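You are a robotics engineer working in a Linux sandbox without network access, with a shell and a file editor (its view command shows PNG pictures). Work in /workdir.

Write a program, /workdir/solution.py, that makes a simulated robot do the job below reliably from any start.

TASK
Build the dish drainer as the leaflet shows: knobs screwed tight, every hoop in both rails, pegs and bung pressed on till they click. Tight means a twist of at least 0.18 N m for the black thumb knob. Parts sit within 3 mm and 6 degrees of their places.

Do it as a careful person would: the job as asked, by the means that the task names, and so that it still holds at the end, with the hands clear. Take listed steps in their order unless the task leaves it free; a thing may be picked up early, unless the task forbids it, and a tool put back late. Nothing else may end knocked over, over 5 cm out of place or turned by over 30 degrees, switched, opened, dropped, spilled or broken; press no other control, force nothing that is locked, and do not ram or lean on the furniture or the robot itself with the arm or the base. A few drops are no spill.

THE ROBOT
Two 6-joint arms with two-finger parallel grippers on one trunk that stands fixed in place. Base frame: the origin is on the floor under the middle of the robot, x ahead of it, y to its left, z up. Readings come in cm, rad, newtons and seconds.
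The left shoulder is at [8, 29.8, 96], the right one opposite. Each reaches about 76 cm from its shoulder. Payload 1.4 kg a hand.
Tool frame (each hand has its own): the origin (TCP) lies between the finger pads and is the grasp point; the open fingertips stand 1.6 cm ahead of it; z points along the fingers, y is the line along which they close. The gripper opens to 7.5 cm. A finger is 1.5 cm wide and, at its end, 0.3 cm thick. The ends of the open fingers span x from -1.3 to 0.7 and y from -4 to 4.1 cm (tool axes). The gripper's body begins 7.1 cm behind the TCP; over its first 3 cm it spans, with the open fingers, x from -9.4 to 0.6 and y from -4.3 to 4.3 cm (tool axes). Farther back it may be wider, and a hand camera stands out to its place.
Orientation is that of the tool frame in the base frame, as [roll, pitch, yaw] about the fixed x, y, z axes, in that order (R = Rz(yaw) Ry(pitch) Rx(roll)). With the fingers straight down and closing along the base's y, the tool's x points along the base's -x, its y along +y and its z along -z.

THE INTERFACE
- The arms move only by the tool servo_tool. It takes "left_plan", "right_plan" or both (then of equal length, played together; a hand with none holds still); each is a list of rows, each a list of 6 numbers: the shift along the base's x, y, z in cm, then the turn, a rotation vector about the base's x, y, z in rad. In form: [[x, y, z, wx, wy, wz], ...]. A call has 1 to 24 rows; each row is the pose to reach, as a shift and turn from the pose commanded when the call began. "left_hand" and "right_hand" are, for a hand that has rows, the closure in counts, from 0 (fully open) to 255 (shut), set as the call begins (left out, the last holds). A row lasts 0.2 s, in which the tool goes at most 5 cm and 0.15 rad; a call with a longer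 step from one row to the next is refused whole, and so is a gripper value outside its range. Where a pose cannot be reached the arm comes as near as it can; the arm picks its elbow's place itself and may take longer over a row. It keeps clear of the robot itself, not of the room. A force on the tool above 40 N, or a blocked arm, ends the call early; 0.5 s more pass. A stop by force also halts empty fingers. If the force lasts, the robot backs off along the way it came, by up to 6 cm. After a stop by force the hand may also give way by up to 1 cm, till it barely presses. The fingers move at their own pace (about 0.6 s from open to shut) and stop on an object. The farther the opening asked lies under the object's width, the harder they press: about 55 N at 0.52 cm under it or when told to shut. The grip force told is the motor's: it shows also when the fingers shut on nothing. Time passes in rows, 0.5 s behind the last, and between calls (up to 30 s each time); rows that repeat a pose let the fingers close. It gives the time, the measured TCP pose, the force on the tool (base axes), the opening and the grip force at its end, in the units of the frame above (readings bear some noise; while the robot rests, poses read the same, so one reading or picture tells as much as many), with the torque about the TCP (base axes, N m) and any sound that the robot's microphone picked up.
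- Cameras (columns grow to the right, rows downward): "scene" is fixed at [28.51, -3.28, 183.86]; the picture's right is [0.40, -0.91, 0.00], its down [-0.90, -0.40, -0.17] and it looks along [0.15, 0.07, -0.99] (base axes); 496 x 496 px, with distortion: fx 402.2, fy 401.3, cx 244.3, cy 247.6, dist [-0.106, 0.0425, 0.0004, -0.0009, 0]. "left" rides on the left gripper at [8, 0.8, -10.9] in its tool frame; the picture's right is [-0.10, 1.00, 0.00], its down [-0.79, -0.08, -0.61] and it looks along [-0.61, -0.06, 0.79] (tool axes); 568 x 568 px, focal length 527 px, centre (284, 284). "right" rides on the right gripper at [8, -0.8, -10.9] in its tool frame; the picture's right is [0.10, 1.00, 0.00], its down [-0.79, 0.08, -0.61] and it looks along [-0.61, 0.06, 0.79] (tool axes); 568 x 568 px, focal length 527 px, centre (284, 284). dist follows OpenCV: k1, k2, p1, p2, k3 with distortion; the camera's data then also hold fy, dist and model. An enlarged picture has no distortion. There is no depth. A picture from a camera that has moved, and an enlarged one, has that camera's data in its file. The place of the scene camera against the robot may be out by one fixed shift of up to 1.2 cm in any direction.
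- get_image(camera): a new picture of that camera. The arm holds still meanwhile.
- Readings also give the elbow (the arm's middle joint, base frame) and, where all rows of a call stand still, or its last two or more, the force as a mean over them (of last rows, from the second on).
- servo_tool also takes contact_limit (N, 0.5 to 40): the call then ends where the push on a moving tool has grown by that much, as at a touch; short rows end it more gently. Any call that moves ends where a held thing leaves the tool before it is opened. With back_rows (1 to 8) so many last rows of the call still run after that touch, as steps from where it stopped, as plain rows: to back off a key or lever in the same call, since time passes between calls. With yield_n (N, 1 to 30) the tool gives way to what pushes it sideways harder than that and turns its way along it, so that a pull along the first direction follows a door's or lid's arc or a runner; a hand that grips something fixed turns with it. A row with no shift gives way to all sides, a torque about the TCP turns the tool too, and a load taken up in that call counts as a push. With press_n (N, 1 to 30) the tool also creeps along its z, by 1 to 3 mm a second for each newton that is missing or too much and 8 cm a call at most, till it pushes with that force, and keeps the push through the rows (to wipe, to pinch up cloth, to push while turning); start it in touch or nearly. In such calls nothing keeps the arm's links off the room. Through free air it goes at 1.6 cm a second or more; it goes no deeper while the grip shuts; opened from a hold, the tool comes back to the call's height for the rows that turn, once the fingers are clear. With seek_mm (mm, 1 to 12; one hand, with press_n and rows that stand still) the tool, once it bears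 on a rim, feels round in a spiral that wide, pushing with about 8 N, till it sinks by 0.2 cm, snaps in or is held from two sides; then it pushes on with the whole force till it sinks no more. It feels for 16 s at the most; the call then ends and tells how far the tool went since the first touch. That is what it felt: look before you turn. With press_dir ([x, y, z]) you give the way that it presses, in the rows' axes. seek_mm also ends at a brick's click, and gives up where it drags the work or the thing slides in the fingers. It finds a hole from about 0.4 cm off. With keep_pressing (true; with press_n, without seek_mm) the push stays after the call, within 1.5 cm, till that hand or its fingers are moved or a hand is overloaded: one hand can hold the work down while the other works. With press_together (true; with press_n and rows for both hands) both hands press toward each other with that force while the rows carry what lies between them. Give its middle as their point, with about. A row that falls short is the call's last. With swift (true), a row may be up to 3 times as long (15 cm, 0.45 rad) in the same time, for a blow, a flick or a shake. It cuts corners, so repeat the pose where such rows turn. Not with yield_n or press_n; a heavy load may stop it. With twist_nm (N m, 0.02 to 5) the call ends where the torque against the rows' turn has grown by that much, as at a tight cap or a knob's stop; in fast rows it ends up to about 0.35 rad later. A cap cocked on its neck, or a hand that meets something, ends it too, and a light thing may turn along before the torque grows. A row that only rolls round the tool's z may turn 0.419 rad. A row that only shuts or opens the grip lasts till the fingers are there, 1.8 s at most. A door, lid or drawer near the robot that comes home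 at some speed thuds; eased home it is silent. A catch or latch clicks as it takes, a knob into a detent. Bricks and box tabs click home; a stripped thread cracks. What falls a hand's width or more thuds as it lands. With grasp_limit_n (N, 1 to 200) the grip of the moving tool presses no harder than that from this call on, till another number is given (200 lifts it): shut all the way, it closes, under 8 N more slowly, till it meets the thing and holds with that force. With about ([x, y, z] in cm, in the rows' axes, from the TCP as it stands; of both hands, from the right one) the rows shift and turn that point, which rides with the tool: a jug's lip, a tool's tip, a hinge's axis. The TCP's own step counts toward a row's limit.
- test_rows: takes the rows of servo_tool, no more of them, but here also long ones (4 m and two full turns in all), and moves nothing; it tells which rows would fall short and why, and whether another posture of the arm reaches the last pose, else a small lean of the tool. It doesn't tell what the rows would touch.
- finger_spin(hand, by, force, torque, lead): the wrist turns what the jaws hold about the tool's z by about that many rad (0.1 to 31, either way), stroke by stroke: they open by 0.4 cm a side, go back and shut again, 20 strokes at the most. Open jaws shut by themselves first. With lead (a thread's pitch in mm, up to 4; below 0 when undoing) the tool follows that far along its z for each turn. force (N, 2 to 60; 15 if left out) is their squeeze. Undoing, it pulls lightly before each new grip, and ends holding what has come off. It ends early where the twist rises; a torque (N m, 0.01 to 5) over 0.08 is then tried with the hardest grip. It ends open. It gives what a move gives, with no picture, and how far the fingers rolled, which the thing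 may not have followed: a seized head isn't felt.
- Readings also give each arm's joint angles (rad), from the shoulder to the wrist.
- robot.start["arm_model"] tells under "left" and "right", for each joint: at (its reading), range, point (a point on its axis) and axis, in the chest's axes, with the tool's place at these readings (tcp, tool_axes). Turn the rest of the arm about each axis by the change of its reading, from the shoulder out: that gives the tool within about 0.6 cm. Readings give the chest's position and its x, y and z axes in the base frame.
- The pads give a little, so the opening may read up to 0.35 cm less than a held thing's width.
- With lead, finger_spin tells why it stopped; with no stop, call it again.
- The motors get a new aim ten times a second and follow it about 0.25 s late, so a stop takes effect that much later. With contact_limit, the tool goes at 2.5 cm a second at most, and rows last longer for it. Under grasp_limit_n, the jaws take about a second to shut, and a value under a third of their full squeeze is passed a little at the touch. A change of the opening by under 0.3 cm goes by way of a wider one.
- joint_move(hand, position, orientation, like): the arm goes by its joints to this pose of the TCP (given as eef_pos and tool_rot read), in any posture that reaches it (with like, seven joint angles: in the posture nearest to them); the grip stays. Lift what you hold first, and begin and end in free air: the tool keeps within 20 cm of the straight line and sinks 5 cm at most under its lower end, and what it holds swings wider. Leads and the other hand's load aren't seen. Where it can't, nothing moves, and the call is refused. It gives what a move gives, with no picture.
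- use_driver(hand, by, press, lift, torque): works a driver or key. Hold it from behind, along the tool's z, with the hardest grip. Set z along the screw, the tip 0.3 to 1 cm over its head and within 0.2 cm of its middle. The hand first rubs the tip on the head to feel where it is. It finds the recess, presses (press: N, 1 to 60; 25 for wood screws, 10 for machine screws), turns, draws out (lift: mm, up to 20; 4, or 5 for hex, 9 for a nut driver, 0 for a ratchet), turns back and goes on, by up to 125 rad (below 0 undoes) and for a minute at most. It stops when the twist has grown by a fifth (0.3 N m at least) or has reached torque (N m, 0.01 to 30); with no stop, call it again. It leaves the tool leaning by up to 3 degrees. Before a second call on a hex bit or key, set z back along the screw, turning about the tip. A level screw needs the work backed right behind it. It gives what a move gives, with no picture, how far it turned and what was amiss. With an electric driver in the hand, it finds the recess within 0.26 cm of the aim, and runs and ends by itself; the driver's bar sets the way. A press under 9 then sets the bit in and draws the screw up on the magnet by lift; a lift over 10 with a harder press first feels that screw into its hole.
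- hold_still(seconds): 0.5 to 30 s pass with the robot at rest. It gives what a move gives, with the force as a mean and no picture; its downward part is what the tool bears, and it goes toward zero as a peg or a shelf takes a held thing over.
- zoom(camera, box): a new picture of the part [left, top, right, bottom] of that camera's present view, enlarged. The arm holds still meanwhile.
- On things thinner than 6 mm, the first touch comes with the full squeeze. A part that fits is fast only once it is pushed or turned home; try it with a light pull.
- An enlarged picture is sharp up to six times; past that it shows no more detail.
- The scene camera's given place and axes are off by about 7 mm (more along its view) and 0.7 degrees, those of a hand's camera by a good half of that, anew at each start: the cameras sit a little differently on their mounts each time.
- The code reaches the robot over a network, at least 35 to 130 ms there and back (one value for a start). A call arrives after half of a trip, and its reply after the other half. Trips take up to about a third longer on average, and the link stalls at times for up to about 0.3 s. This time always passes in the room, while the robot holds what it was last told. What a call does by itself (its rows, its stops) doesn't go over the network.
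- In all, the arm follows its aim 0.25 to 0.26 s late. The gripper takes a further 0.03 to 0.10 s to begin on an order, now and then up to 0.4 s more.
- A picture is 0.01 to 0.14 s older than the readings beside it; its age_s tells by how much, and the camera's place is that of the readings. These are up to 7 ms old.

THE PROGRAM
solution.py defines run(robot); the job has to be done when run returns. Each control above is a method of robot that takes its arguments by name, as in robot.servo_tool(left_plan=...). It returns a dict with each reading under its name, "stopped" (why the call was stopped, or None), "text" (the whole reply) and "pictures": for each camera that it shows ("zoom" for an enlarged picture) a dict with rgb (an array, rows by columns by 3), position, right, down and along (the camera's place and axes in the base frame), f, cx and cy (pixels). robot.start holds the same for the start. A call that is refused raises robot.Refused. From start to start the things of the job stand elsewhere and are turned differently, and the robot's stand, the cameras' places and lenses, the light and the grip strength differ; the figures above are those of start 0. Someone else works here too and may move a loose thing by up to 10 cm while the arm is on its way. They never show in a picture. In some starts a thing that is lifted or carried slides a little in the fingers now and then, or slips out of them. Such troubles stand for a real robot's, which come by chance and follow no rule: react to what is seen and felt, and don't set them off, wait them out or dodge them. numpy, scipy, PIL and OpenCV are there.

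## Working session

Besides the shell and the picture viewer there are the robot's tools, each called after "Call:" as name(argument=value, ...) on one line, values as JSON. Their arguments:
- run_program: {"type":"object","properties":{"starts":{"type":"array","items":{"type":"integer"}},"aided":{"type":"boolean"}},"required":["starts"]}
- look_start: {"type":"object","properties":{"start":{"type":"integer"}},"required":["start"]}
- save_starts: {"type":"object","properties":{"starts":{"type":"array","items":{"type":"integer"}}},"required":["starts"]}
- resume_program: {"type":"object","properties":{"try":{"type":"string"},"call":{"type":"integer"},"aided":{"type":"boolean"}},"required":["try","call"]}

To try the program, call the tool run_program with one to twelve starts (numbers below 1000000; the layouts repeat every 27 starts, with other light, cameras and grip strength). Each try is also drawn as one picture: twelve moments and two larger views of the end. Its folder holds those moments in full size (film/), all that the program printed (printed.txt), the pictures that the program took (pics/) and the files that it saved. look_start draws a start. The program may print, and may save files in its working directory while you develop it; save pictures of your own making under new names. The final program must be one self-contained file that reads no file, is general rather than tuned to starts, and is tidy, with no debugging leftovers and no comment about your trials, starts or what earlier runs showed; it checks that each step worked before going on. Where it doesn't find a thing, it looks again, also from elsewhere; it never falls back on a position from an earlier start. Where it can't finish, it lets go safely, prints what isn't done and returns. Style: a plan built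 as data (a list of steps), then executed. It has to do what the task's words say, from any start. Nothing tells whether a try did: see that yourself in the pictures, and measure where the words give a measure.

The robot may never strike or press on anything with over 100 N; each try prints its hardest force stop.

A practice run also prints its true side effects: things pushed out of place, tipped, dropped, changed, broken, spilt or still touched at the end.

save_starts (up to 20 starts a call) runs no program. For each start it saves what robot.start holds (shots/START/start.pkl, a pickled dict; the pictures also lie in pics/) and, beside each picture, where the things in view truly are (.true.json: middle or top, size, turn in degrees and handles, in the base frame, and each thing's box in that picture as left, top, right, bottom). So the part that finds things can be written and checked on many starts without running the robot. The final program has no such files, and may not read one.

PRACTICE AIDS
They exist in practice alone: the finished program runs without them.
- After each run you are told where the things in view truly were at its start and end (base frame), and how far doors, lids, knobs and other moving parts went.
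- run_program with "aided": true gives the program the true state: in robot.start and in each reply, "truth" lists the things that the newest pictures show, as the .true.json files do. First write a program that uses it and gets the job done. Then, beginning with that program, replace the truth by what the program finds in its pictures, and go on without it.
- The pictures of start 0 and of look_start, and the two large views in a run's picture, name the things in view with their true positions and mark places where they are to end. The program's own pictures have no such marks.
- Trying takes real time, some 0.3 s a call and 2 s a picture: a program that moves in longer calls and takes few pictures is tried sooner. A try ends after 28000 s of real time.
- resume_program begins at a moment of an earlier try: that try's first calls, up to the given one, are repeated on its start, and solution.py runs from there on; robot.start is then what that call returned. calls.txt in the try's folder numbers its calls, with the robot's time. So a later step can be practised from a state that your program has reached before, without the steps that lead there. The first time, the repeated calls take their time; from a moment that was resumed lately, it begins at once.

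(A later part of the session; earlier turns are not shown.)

View /workdir/runs/046_start1043/film.png

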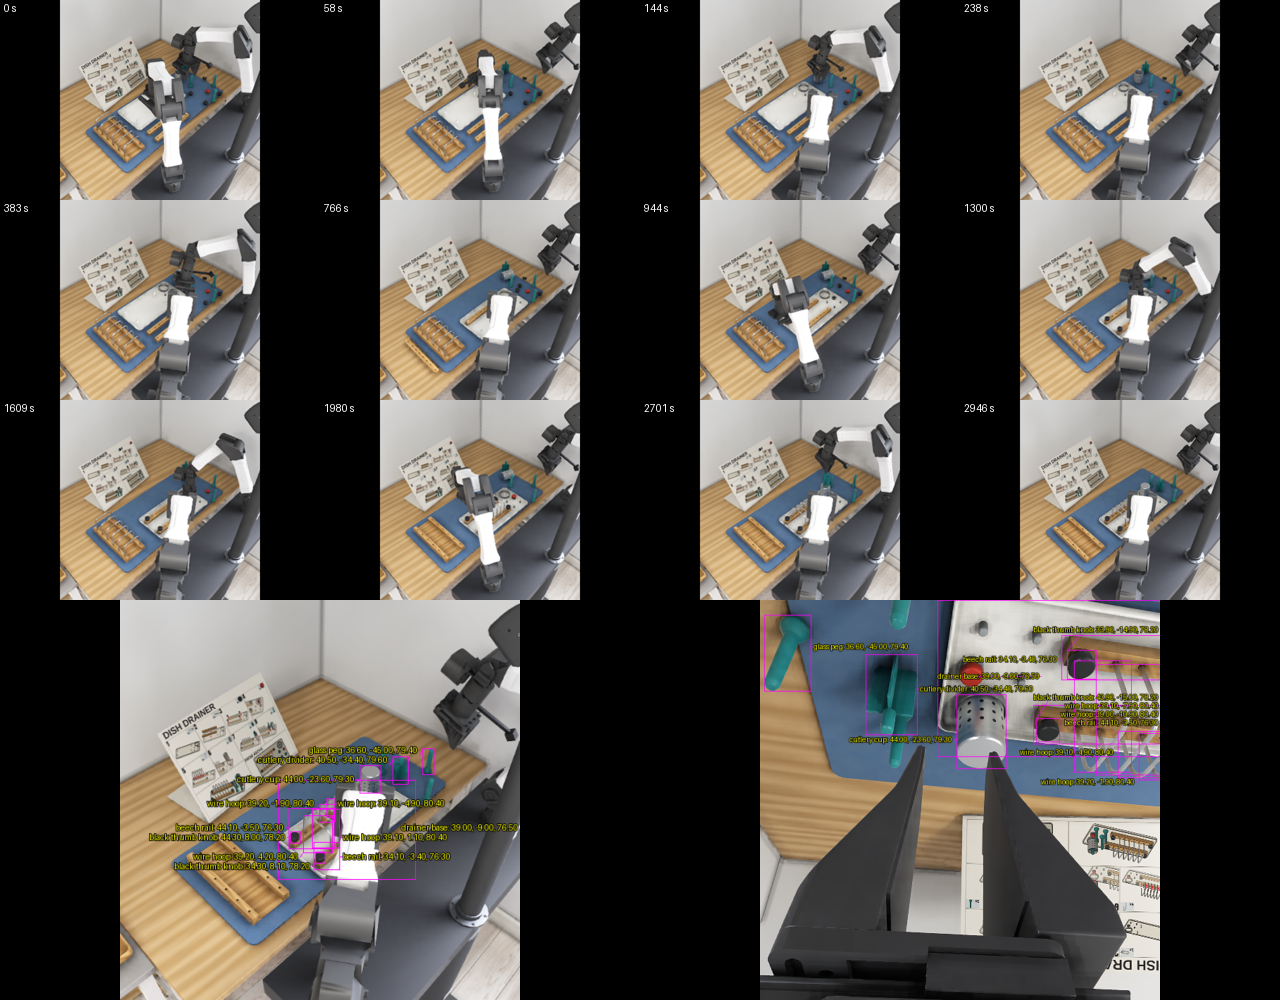

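```bash
cd /workdir && cat src/c_parts.py src/e_bench.py
```

```text
# ---------------------------------------------------------------- shapes

Edge = namedtuple("Edge", "points cue facing merges", defaults=(None, False))


class Shape:
    """Convex solids, and the outlines by which they are known in a picture."""

    def __init__(self, solids, edges=(), cue=None):
        self.solids = solids
        self.edges = [Edge(s.points, cue, merges=True) for s in solids if cue] + list(edges)
        self.radius = max(norm(s.points, axis=1).max() for s in solids)

    @cached_property
    def skin(self):
        return np.vstack([s.skin(min(0.25 + s.radius / 20, 1.5)) for s in self.solids])

    @cached_property
    def corners(self):
        return np.unique(np.vstack([s.triangles.reshape(-1, 3) for s in self.solids]), axis=0)

    def distance(self, points, most):
        """How far the nearest of some points lies outside, if that is less than most."""
        columns = points.T.copy()
        for solid in self.solids:
            near = (abs(columns - solid.middle[:, None]) < solid.half[:, None] + most).all(0)
            if near.any():
                most = min(most, solid.distance(points[near]).min())
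        return most

    def bodies(self, T, margin=0.0):
        return [(solid, T, margin) for solid in self.solids]

    def visible_edges(self, T, view, bodies):
        """The edges that a view shows: places, outward normals and cues."""
        eye = apply(inv(T), view.eye)
        places, normals, cues = [np.zeros((0, 3))], [np.zeros((0, 2))], []
        for edge in self.edges:
            if edge.facing is not None and unit(eye - edge.points.mean(0)) @ edge.facing < 0.15:
                continue
            points, across = outline(view, apply(T, edge.points))
            if len(points):
                others = [(s, T, -0.02) for s in self.solids if s.points is not edge.points]
                keep = ~hidden(view.eye, points, others, 9.0 if edge.merges else 0.998)
                places.append(points[keep])
                normals.append(across[keep])
                cues += [edge.cue] * keep.sum()
        places, normals = np.vstack(places), np.vstack(normals)
        keep = ~hidden(view.eye, places, view.hidden_by + list(bodies))
        return places[keep], normals[keep], np.array(cues, str)[keep]


def rounded(half_x, half_y, radius, z):
    return np.vstack([circle(radius, z, x * (half_x - radius), y * (half_y - radius), 32)
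                      for x in (1, -1) for y in np.linspace(-1, 1, 9)])


FLOOR, RIM, STUD_TOP, PIN_TOP, RING_TOP, DRAIN_TOP = 0.62, 1.55, 3.72, 2.0, 1.82, 1.42
HALF_WIDTH, HALF_LENGTH = 9.8, 19.8
STUDS = [(5, 17), (-5, 17), (5, -6), (-5, -6)]
PINS = [(0, -10.8), (-5.8, -10.8), (-5.8, -16.5)]
RING, DRAIN = (5.18, -14.6), (-0.6, -16.8)
HOOP_HOLES = [-7.5, -4.5, -1.5, 1.5, 4.5, 7.5]


def base_shape():
    a, b = HALF_WIDTH, HALF_LENGTH
    posts = [lathe([(0.3, FLOOR), (0.3, STUD_TOP - 0.15), (0.18, STUD_TOP)], *at) for at in STUDS]
    posts += [lathe([(0.49, FLOOR), (0.49, PIN_TOP - 0.14), (0.35, PIN_TOP)], *at) for at in PINS]
    posts += [lathe([(3.25, FLOOR), (3.25, RING_TOP)], *RING),
              lathe([(1.4, FLOOR), (1.4, DRAIN_TOP)], *DRAIN)]
    walls = [block((s * (a - 0.4), s * a), (1 - b, b - 1), (0, RIM)) for s in (1, -1)]
    walls += [block((1 - a, a - 1), (s * (b - 0.4), s * b), (0, RIM)) for s in (1, -1)]
    edges = [Edge(np.r_[rounded(a, b, 1.6, RIM), rounded(a, b, 1.6, 0.44)], "light"),
             Edge(circle(2.97, RING_TOP, *RING), "any"), Edge(circle(0.93, DRAIN_TOP, *DRAIN), "dark")]
    return Shape(posts + walls, edges + [Edge(post.points, "dark") for post in posts])


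BASE = base_shape()
WHITE_FLOOR = grid(np.array([0, 4, FLOOR]), 7, 12, 1.0)

# Sections through a finger: z, its two ends in x, its two faces outward from the pad.
FINGER = [(1.6, 0.53, -0.71, 0, 0.24), (1.3, 0.53, -0.96, 0, 0.32), (-1.09, 0.53, -2.99, 0.06, 0.75),
          (-4.88, 0.53, -6.18, 0.3, 2.26), (-5.5, 0.53, -8.89, 1.31, 2.58)]
PALM = block((-9.4, 0.7), (-6.5, 6.5), (-10.5, -5.3))
WRIST = lathe([(4.3, -21), (4.3, -10)], x=-4.3)
WRIST_MOTORS = Shape([block((-10, 4), (-4, 4), (-4, 11))])
LINK = block((-4.5, 4.5), (-4.5, 4.5), (-5, 30))
CAMERA = Solid([(x, y, z) for y in (-3.2, 3.2)
                for x, z in ((9.8, -9.5), (6.2, -12.3), (11.5, -11.7), (8, -14.8), (0, -15), (0, -12.5))])


@lru_cache(maxsize=64)
def hand_shape(opening):
    fingers = [Solid([(x, side * (opening / 2 + y), z) for z, *s in piece for x in s[:2] for y in s[2:]])
               for side in (1, -1) for piece in (FINGER[:3], FINGER[2:])]
    return Shape(fingers + [PALM], [Edge(f.points, "dark", merges=True) for f in fingers])


class Assembly:
    """Shapes that are fixed to each other, given as (shape, pose)."""

    def __init__(self, members):
        self.members = members

    def visible_edges(self, T, view, bodies):
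        found = []
        for shape, at in self.members:
            others = [body for other, there in self.members if there is not at
                      for body in other.bodies(T @ there, -0.03)]
            found.append(shape.visible_edges(T @ at, view, others + list(bodies)))
        return [np.concatenate(column) for column in zip(*found)]


ROUND = 24
FINGERTIP = FINGER[0][0]


class Grip(namedtuple("Grip", "tool point width pitch cost")):
    """Where the tool stands to a part that it holds at a point."""

    @property
    def release(self):
        """The opening at which the fingers are clear of the part."""
        return max(self.width + 1.0, 2.2)


def pinches(point, width, depth, cost=0.0, yaw=0, roll=0):
    """Grips on a point of a part, all round the closing line; the tips pass it by depth."""
    return [Grip(pose(point, downward(yaw, pitch, roll)) @ pose(Z * (depth - FINGERTIP)),
                 np.array(point, float), width, pitch, cost + abs(pitch) / 30)
            for pitch in np.arange(-180, 180, 7.5)]


class Part(Shape):
    """A loose thing. It stands along z as it is mounted, and looks the same in so many turns.

    rests are the rotation vectors, in degrees, by which it can lie on a table, and
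    leans those from which it settles into the nearest rest when it is let go.
    It shows its colour all over, or else at the points of the swatch.
    """

    def __init__(self, name, colour, turns, rests, grips, solids, edges=(), cue=None, leans=(), swatch=None):
        super().__init__(solids, edges, cue)
        self.name, self.colour, self.turns = name, colour, turns
        self.grips = [grip for grip in grips
                      if hand_shape(round(grip.width + 0.4, 1)).distance(apply(inv(grip.tool), self.skin), 1.0) > 0.08]
        self.points = np.vstack([solid.points for solid in solids])
        self.middle = (self.points.min(0) + self.points.max(0)) / 2
        self.inner = np.vstack([0.75 * s.skin(s.radius / 3) + 0.25 * s.middle for s in solids])
        self.swatch = self.inner if swatch is None else swatch
        self.usual_likeness = {None: 0.55, "steel": 0.55, "wood": 0.62}.get(colour, 0.8)
        arms = self.inner - self.middle
        self.leverage = np.array([norm(np.cross(arms, axis), axis=1).mean() for axis in (X, Y, Z)])
        self.rests = [self.standing(rot(np.multiply(rest, DEG))) for rest in rests]
        self.leans = [rot(lean * DEG) for lean in leans]
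        self.ups = np.array([each[2, :3] for rest in self.rests for each in self.alike(rest)])

    def standing(self, rotation):
        """The pose with this rotation that lies on z = 0, its middle over the origin."""
        return pose([*-(rotation @ self.middle)[:2], -(self.points @ rotation[2]).min()], rotation)

    def settled(self, T):
        """The pose in which the part comes to rest when it is let go on level ground."""
        up = self.ups[np.argmax(self.ups @ T[2, :3])]
        ground = [*apply(T, self.middle)[:2], apply(T, self.points)[:, 2].min()]
        return pose(ground) @ self.standing(rot(swing(T[:3, :3] @ up, Z)) @ T[:3, :3])

    def releases(self, rest):
        """The rotations in which the part can be let go so that it comes to a rest."""
        return [rest[:3, :3]] + [lean for lean in self.leans
                                 if np.isclose(self.settled(pose(rotation=lean))[2, 2], rest[2, 2], atol=1e-3)]

    def alike(self, T, most=ROUND):
        """Poses in which the part looks as it does in the given one."""
        count = min(self.turns, most)
        return [T @ turn(Z * 2 * np.pi * k / count) for k in range(count)]

    def stances(self, rest, step):
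        """A way of lying, turned in steps that move its ends by about step."""
        turns = self.turns if abs(rest[2, 2]) > 0.99 else 1
        extent = norm(apply(rest, self.points)[:, :2], axis=1).max()
        count = 1 if turns == ROUND else int(2 * np.pi * extent / step / turns) + 1
        return [turn(Z * 2 * np.pi * k / count / turns) @ rest for k in range(count)]


def wire(a, b, radius):
    along = pose(a, rot(swing(Z, b - a)))
    return Solid(*(apply(along, np.r_[circle(radius, 0, count=n), circle(radius, norm(b - a), count=n)])
                   for n in (24, 8)))


def hoop_solids():
    side = np.array([(5, 0, 0)] + [(2.8 + 2.2 * np.cos(a), 0, 7.8 + 2.2 * np.sin(a))
                                   for a in np.linspace(0, np.pi / 2, 5)])
    line = np.r_[side, side[::-1] * [-1, 1, 1]]
    return [wire(a, b, 0.26) for a, b in zip(line, line[1:])]


def fin(turned):
    return Solid(apply(turn(Z * turned), [(x, y, z) for half, z in ((2.1, 0), (2.49, 0.4), (2.49, 7.2))
                                          for x in (half, -half) for y in (0.14, -0.14)]))


RAIL_PINCHES = ([(x, 1.1, 0.65, abs(x) / 2) for x in (0, -3, 3, -8, 8, -11.5, 11.5)]
                + [(x, 1.6, 0.65, 2 + abs(x) / 2) for x in (0, -3, 3)] + [(0, 1.65, 0.35, 4)])
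RAIL = Part("rail", "wood", 2, [0 * X, 90 * X],
            [grip for x, z, depth, cost in RAIL_PINCHES for grip in pinches((x, 0, z), 2.4, depth, cost)]
            + [grip for x in (0, -3, 3, -10, 10) for grip in pinches((x, -0.7, 1), 2.0, 0.45, 2 + abs(x) / 2, roll=90)],
            [Solid(list(itertools.product(np.linspace(-12.8, 12.8, 9), (-1.2, 1.2), (0, 2))))],
            [Edge(circle(0.3, 2, x), "dark", Z) for x in (-11.5, *HOOP_HOLES, 11.5)], "wood",
            [-36 * X, -40 * X, -44 * X])
KNOB = Part("knob", "black", ROUND, [0 * Y, 87 * Y, 180 * Y],
            pinches(1.15 * Z, 2.7, 0.7) + pinches(0.95 * Z, 2.7, 0.35, 2) + pinches(1.35 * Z, 2.7, 0.35, 3),
            [lathe([(0.98, 0.4), (1.36, 0.65), (1.36, 1.63), (1.21, 1.8)]), lathe([(0.98, 0), (0.98, 0.5)])],
            [Edge(circle(0.35, 0), "dark", -Z)], "dark", np.outer([8, 16, 24, 32, 95, 103], Y))
BUNG = Part("bung", "red", ROUND, [0 * Y, 62 * Y, 90 * Y, 180 * Y],
            pinches(1.55 * Z, 2.6, 0.35) + pinches(1.15 * Z, 2.6, 0.35, 2),
            [lathe([(1.3, 0.86), (1.3, 1.8), (1.14, 2.0)]), lathe([(0.77, 0), (0.93, 0.16), (0.93, 0.96)])],
            cue="red", leans=np.outer([8, 16, 24, 30, 97, 104], Y))
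HOOP = Part("hoop", None, 2, [90 * X],
            [grip for roll in (22, -22, 34, -34, 46, -46)
             for grip in pinches((0, 0, 10), 0.5, 1.0, (abs(roll) - 22) / 12, roll=roll)],
            hoop_solids(), cue="any")
CUP = Part("cup", "steel", ROUND, [0 * Y, 90 * Y],
           pinches(6.6 * Z, 5.8, 1.4) + pinches(7 * Z, 5.8, 0.7, 3), [lathe([(2.9, 0), (2.9, 8)])],
           [Edge(circle(2.9, 8), "grey", Z), Edge(circle(2.68, 8), "dark", Z)], "any", np.outer([7, 14], Y),
           circle(1.7, 7.8))
DIVIDER = Part("divider", "teal", 4, [0 * Y, 63.64 * (X + Y)],
               [grip for yaw in (0, 22.5, 45, 67.5) for grip in pinches(8.9 * Z, 1.4, 0.6, yaw=yaw)],
               [fin(0), fin(np.pi / 2), lathe([(0.69, 7), (0.69, 9.65), (0.54, 9.8)])], cue="teal")
PEG = Part("peg", "teal", ROUND, [0 * Y, 95 * Y],
           pinches(7.5 * Z, 1.4, 1.4) + pinches(6 * Z, 1.46, 0.4, 2) + pinches(3 * Z, 1.53, 0.35, 5)
           + pinches(0.3 * Z, 2.95, 0.5, 12) + pinches(8.3 * Z, 1.38, 0.25, 12),
           [lathe([(0.784, 1.5), (0.678, 8.83), (0.43, 9.4)]), lathe([(1.474, 0), (1.474, 0.54), (0.784, 1.7)])],
           cue="teal", leans=[7 * Y])
STAND = Part("hoop stand", "wood", 2, [0 * X], [],
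             [block((x - 1.05, x + 1.05), (-13.8, 13.8), (0.3, 2.6)) for x in (-5, 5)]
             + [block((-6.2, 6.2), (-13.8, 13.8), (0, 0.4))], cue="wood")
STAND_SLOTS = [pose((0, y, 0.4)) for y in (-11.5, -6.9, -2.3, 2.3, 6.9, 11.5)]
SHEET = np.array([(x, y, z) for x, z in ((0, 0.2), (15, 26.3)) for y in np.linspace(-21, 21, 9)])
LEAFLET = Shape([Solid(np.r_[SHEET, SHEET * [1, 1, 0]])], [Edge(SHEET, "light")])
MAT = Shape([block((-18.1, 18.1), (-41.1, 41.1), (-40, 0))], [Edge(rounded(18.1, 41.1, 2.5, 0), "blue")])


# ---------------------------------------------------------------- the bench

MAT_THICKNESS = 0.7
HIGHEST_TABLE = 77.0
TALLEST = 11.5
TRUNK = {"platform": block((-30, 16.5), (-45, 45), (0, 90)), "shoulders": block((-30, 12.5), (-37, 37), (0, 101))}
BERTH = block((-15, 36), (-12.5, 12.5), (0, 140))
STOCK = {STAND: 1, RAIL: 2, DIVIDER: 1, PEG: 3, BUNG: 1, CUP: 1, KNOB: 4}


class Match(namedtuple("Match", "likeness pose view count support leaning", defaults=(1000, 0.0, False))):
    """Matches in one view are ranked by how many edges speak for them."""

    @property
    def evidence(self):
        return (self.likeness - 0.35 - 0.06 * self.leaning) * self.count

    @property
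    def upright(self):
        return self.pose[2, 2] > 0.99

    def __lt__(self, other):
        return self.evidence < other.evidence

    def __gt__(self, other):
        return self.evidence > other.evidence


class Thing:
    """A shape on the table, and the poses of the tool that failed to grip it.

    It is sure once it has been seen from close by.
    """

    def __init__(self, shape, T):
        self.shape, self.pose, self.origin = shape, T, T
        self.mounted = self.finished = self.leaning = False
        self.sure = shape is HOOP
        self.misses = []

    @property
    def middle(self):
        return apply(self.pose, self.shape.middle)


@lru_cache(maxsize=64)
def whole_hand(opening):
    return Shape(hand_shape(opening).solids + [WRIST, CAMERA])


def arm_bodies(arm, tool):
    return whole_hand(OPEN).bodies(tool, 2.0) + [(LINK, T, 1.0) for T in arm.frames(tool)[1:3]]


class Bench:
    """What is known of the table, and how the arms get about over it."""

    def __init__(self, robot):
        self.link = Link(robot)
        self.arms = [Arm(self.link, side) for side in ("left", "right")]
        self.at_work = None
        self.things, self.refuted = [], []
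        self.furniture = dict(TRUNK)
        self.lots = np.random.default_rng(0)
        self.table = HIGHEST_TABLE
        self.mat = self.mat_yaw = self.area = self.base = self.stand = None
        self.scene_error = np.eye(4)
        self.scene_balance = np.ones(3)
        self.whole_scene = None
        self.leaflet_found = False

    def gap(self, shape, T, ignore=(), enough=3.0):
< truncated lines 318-483 >
...ot options:
                continue
            tool = max(options, key=lambda T: norm((arm.angles(T) - used) * [2, 1, 1, 1, 2, 1], axis=1).min())
            arm.set_opening((OPEN, 2.5, 5.0, 1.0)[k % 4])
            self.travel(arm, tool)
            picture = self.link.picture(arm.side)
            fingers_seen += self.find_fingers(arm, picture)
            view = arm.view(picture)
            doubt = np.array([1, 1, 1, 2, 2, 2]) * max(1.2 - 0.2 * len(used), 0.3)
            guesses = [base]
            if len(used) < 4:
                places = base[:3, 3] + list(itertools.product(range(-10, 11), range(-10, 11), (-4, -2, 0, 2, 4)))
                stances = [pose(rotation=rot(Z * yaw * DEG) @ base[:3, :3]) for yaw in range(-9, 10, 3)]
                guesses += search(BASE, view, stances, places, 0.7)
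            fits = [fit(BASE, T, [view], doubt, frame=pose(view.eye)) for T in guesses]
            fits = [fit(BASE, found.pose, [view], doubt / 2, frame=pose(view.eye)) for found in fits]
            found = max(fits, key=lambda found: (found.support - 0.2) * found.count)
            if found.support > 0.45:
                arm.note(arm.reading, base @ inv(found.pose) @ view.camera, found.information, 0.06)
                used.append(arm.angles(tool))
                if first:
                    arm.balance = arm.balance * view.whitening(apply(found.pose, WHITE_FLOOR))
                if (arm.calibrate() < 6)[[s[0] is not None for s in arm.sightings]].sum() >= 12 and fingers_seen > 5:
                    break
        else:
            raise Trouble(f"the {arm.side} arm could not be calibrated")
        arm.set_opening(OPEN)

    def load(self, carrier):
        """The base or the hoop stand, followed by all that it carries."""
        if carrier is self.base:
            return [carrier] + [thing for thing in self.things if thing.mounted]
        return [carrier] + [hoop for hoop in self.all_of(HOOP) if abs((inv(carrier.pose) @ hoop.pose)[0, 3]) < 2]

    def shift_load(self, carrier, T):
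        """Takes a new pose for a carrier, and moves what it carries along."""
        motion = T @ inv(carrier.pose)
        for thing in self.load(carrier):
            thing.pose = motion @ thing.pose

    def level(self, carrier):
        T = carrier.pose
        self.shift_load(carrier, pose([*T[:2, 3], self.table + MAT_THICKNESS], rot(Z * math.atan2(T[1, 0], T[0, 0]))))

    def assembly(self, members):
        """Things as one shape with the pose of the first, and the bodies that may hide them."""
        shape = Assembly([(thing.shape, inv(members[0].pose) @ thing.pose) for thing in members])
        return shape, self.bodies(*members)

    def landmarks(self, carrier):
        """The things by which a carrier is known in a picture."""
        return [thing for thing in self.load(carrier)
                if not thing.mounted or thing.shape is RAIL or (thing.finished and thing.shape not in (HOOP, DIVIDER))]

    def refind(self, carrier, view):
        """Looks for the base or the stand anywhere near its last place; tells whether it was there."""
        self.level(carrier)
        shape, bodies = self.assembly(self.landmarks(carrier))
        T = carrier.pose
        stances = [pose(rotation=rot(Z * yaw * DEG) @ T[:3, :3]) for yaw in range(-24, 25, 2)]
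        fits = [fit(shape, guess, [view], (0.5, 0.5, 0.15, 0.2, 0.2, 1.5), bodies)
                for guess in [T] + search(shape, view, stances, grid(T[:3, 3], 12, 12, 0.6), 0.5, 8)]
        found = max(fits, key=lambda found: (found.support - 0.35) * found.count)
        if found.support > 0.45:
            self.shift_load(carrier, found.pose)
            self.level(carrier)
        return found.support > 0.45

    def find_fixture(self, shape, view, places, rotation=np.eye(3), height_doubt=1e-3):
        stances = [pose(rotation=rot(Z * yaw * DEG) @ rotation) for yaw in range(-30, 31, 2)]
        return max((fit(shape, T, [view], (1, 1, height_doubt, 1e-3, 1e-3, 2))
                    for T in search(shape, view, stances, places, 0.8, 30)),
                   key=lambda found: (found.support - 0.3) * found.count)

    def find_mat(self):
        """Takes the table, and the walls round it, from where the mat lies."""
        base = self.base.pose
        found = self.find_fixture(MAT, self.whole_scene, grid(base[:3, 3], 20, 25, 1.0), base[:3, :3])
        if found.support < 0.4:
            raise Trouble("the mat is not to be seen")
        self.table = base[2, 3] - MAT_THICKNESS
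        self.mat, self.mat_yaw = Solid(apply(found.pose, MAT.solids[0].points)), rotvec(found.pose)[2]
        (near, right, _), (far, left, _) = self.mat.points.min(0), self.mat.points.max(0)
        self.furniture["wall"] = block((-50, 150), (right - 99, right - 17.5), (0, 200))
        self.area = np.array([(near - 4, right - 18), (far + 18, left + 17.5)])

    def find_leaflet(self, view):
        """Until the leaflet is found, it is taken to fill all the room behind the base."""
        behind = np.r_[self.mat.points[:, 0].max() + 9, self.mat.middle[1], self.table]
        if not self.leaflet_found and view.shows(behind):
            found = self.find_fixture(LEAFLET, view, grid(behind, 10, 40, 1.0), height_doubt=0.3)
            if found.support > 0.6 and found.count > 40:
                self.furniture["leaflet"], self.leaflet_found = Solid(apply(found.pose, LEAFLET.solids[0].points)), True

    def inside_mat(self, points):
        return -self.mat.distance(np.c_[points[:, :2], np.full(len(points), self.table - 20)])

    def on_ground(self, points, margin=0.0):
        """The points brought down onto the table, the base or the mat, which is taken wider by a margin."""
        z = self.table + MAT_THICKNESS * (self.inside_mat(points) > -margin)
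        in_base = (abs(apply(inv(self.base.pose), points)[:, :2]) < (HALF_WIDTH, HALF_LENGTH)).all(1)
        return np.c_[points[:, :2], np.where(in_base, self.base.pose[2, 3] + FLOOR, z)]

    def bodies(self, *but, margin=0.15):
        return [(self.furniture["leaflet"], np.eye(4), 0.5)] + [
            body for thing in self.things if thing not in but
            for body in thing.shape.bodies(thing.pose, -0.15 if thing is self.base else margin)]

    def in_sight(self, view, points, bodies):
        return view.shows(points) & ~hidden(view.eye, points, view.hidden_by + bodies)

    def match(self, part, guess, view, bodies, slack, lean=0.02):
        """Fits a part to a view; the likeness, from 0 to 1, counts outline and colour.

        Shifting or turning may move the part's sides by slack, and tilting by lean.
        """
        if self.in_sight(view, apply(guess, part.inner), bodies).mean() < 0.2:
            return Match(0.0, guess, view)
        turns = np.array([lean, lean, slack]) / np.sqrt(guess[:3, :3] ** 2 @ part.leverage ** 2) / DEG
        found = fit(part, guess, [view], (slack, slack, min(slack, 0.3), *turns), bodies,
                    pose(apply(guess, part.middle)))
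        if part.turns == ROUND:
            unspun = rot(swing(guess[:3, 2], found.pose[:3, 2])) @ guess[:3, :3]
            found = found._replace(pose=pose(found.pose[:3, 3], unspun))
        seen = self.in_sight(view, apply(found.pose, part.inner), bodies).mean()
        swatch = apply(found.pose, part.swatch)
        swatch = swatch[self.in_sight(view, swatch, bodies)]
        coloured = view.has_colour(part.colour, swatch).sum() / max(len(swatch), 1)
        likeness = min(found.support, 1.3 * found.lengthwise)
        likeness *= min(coloured / 0.85, 1) * min(seen / 0.45, 0.8 + 0.2 * seen)
        usual = guess[2, :3] @ part.rests[0][2, :3] > 0.8
        return Match(likeness * (1.0 if usual else 0.95), found.pose, view, found.count, found.support)

    def spot(self, part, view, places, bodies, keep=4, lean=0.02):
        """The best matches for a part at rest on one of the places."""
        places = self.on_ground(places)
        places = places[((places[:, :2] > self.area[0]) & (places[:, :2] < self.area[1])).all(1)]
        middles = [places + apply(rest, part.swatch.mean(0)) for rest in part.rests]
        places = places[np.any([view.has_colour(part.colour, middle) for middle in middles], axis=0)]
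        places = places[self.in_sight(view, places + apply(part.rests[0], part.middle), bodies)]
        if not len(places) or part is HOOP:
            return []
        slack = 0.3 + part.radius / 80
        guesses = [guess for k, rest in enumerate(part.rests)
                   for guess in search(part, view, part.stances(rest, 2 * slack), places, slack, 2 if k else keep)]
        return [self.match(part, guess, view, bodies, slack, lean) for guess in guesses]

    def all_of(self, part):
        return [thing for thing in self.things if thing.shape is part]

    def missing(self):
        return [part for part, count in STOCK.items() if len(self.all_of(part)) < count]

    def vacant(self, part, T, but=None):
        """Whether a part could be there without passing through a known thing, being one, or being its side."""
        if part is RAIL and self.stand and STAND.distance(apply(inv(self.stand.pose) @ T, [part.middle]), 2.0) < 1.4:
            return False
        if any(thing is not but and not thing.sure and norm(thing.middle - apply(T, part.middle)) < 3.5
               for thing in self.all_of(part)):
            return False
        inner = apply(T, part.inner)
        inside = [solid.distance(apply(inv(at), inner)) < 0 for solid, at, _ in self.bodies(but)]
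        within = [solid.distance(apply(inv(T) @ thing.pose, thing.shape.skin)).min()
                  for thing in self.things if thing is not but for solid in part.solids]
        return np.any(inside, axis=0).mean() < 0.15 and min(within) > -0.9

    def agreement(self, part, matches):
        """How well two views from different places, and no earlier close look, speak for a part."""
        best = max(matches)
        second = max((m.likeness for m in matches if norm(m.view.eye - best.view.eye) > 8), default=0)
        middle = apply(best.pose, part.middle)
        doubts = sum(thing.shape is part and norm(thing.middle - middle) < 1.5 for thing in self.refuted)
        return min(best.likeness, second + 0.1) - 0.1 * doubts

    def bears_hoops(self, stand):
        """Whether a match for the hoop stand shows hoops in it, as the grain of the table does not."""
        bodies = self.bodies() + STAND.bodies(stand.pose, 0.1)
        hoops = [self.match(HOOP, stand.pose @ slot, stand.view, bodies, 0.3, 0.3) for slot in STAND_SLOTS]
        return sum(hoop.likeness > 0.42 for hoop in hoops) >= 3

    def take_stock(self, views, leads):
        """Adds the missing things that views from two places agree on.

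        Rails have to wait for the hoop stand, whose sides look like them.
        """
        places = grid(np.r_[self.area.mean(0), self.table], *np.ptp(self.area, axis=0) / 2, 0.5)
        for part in STOCK:
            if part not in self.missing():
                continue
            bodies, bar = self.bodies(), max(0.74 - 0.012 * len(views), 0.72 * part.usual_likeness, 0.45)
            for matches in leads[part]:
                matches.append(self.match(part, max(matches).pose, views[-1], bodies, 0.4, 0.2))
            for new in self.spot(part, views[-1], places, bodies, 3 + 2 * STOCK[part], 0.2):
                if new.likeness > 0.4 and self.vacant(part, new.pose):
                    earlier = [self.match(part, new.pose, view, bodies, 0.4, 0.2) for view in views[:-1]]
                    leads[part].append([new] + earlier)
            if part is RAIL and not self.stand:
                continue
            for matches in sorted(leads[part], key=lambda lead: -self.agreement(part, lead)):
                T = max(matches, key=lambda m: m.likeness - norm(m.view.eye - m.pose[:3, 3]) / 300).pose
                if self.agreement(part, matches) < bar or part not in self.missing() or not self.vacant(part, T):
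                    continue
                if part is not STAND:
                    self.things.append(Thing(part, T))
                elif any(map(self.bears_hoops, sorted(matches)[-4:])):
                    self.stand = Thing(STAND, T)
                    self.things += [self.stand] + [Thing(HOOP, T @ slot) for slot in STAND_SLOTS]

    def sweep(self):
        """Views of the table, first from the fixed camera, then by hand wherever least was seen."""
        cells = grid(np.r_[self.area.mean(0), self.table + 2], *np.ptp(self.area, axis=0) / 2, 3.0)
        cells = cells[self.furniture["leaflet"].distance(cells) > 0]
        weights = 1 / (1 + (np.maximum(-self.inside_mat(cells), 0) / 6) ** 2)
        tiles = list(grid(np.r_[self.mat.middle[:2] + [4, 0], self.table], 14, 42, 28))
        for thing in self.refuted[-1:]:
            weights += 3 * (norm(cells - thing.middle, axis=1) < 14)
            tiles.insert(0, thing.middle)
        for middle in tiles:
            yield self.scene_view(middle + circle(24, 3))
        while True:
            options = []
            for arm in self.arms:
                targets = self.lots.choice(cells, 40, p=weights / weights.sum())
                for tool in self.viewpoints(arm, targets, self.lots.uniform(32, 44), 12):
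                    blank = arm.foresight(tool)
                    shown = blank.shows(cells, 30) & self.in_sight(blank, cells, self.bodies())
                    options.append((shown * np.minimum(48 / norm(cells - blank.eye, axis=1), 1) ** 3, arm, tool))
            shown, arm, tool = max(options, key=lambda option: option[0] @ weights)
            weights = weights * (1 - 0.8 * shown)
            self.call_on(arm)
            self.travel(arm, tool)
            yield arm.look()

    def survey(self):
        """Looks round until nothing is missing, or until what was found deserves a closer look first."""
        self.call_on(None)
        views, leads, known = [], {part: [] for part in STOCK}, len(self.things)
        for view in itertools.islice(self.sweep(), 30):
            views.append(view)
            self.find_leaflet(view)
            self.take_stock(views, leads)
            view.cues.clear()
            if not self.missing() or len(views) >= 16 and len(self.things) > known:
                return
        raise Trouble(f"a {self.missing()[0].name} is not to be found")

    @contextlib.contextmanager
    def keeping_high(self):
        """Keeps the hands above anything that may stand on the table."""
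        self.furniture["unseen"] = block((18, 150), (-150, 150), (0, self.table + TALLEST))
        try:
            yield
        finally:
            del self.furniture["unseen"]

    def call_on(self, arm):
        """Gets every other arm out of the way, first the one that has been at work."""
        for other in sorted(self.arms, key=lambda other: other is not self.at_work):
            if other is not arm:
                self.park(other)
        self.at_work = arm
```

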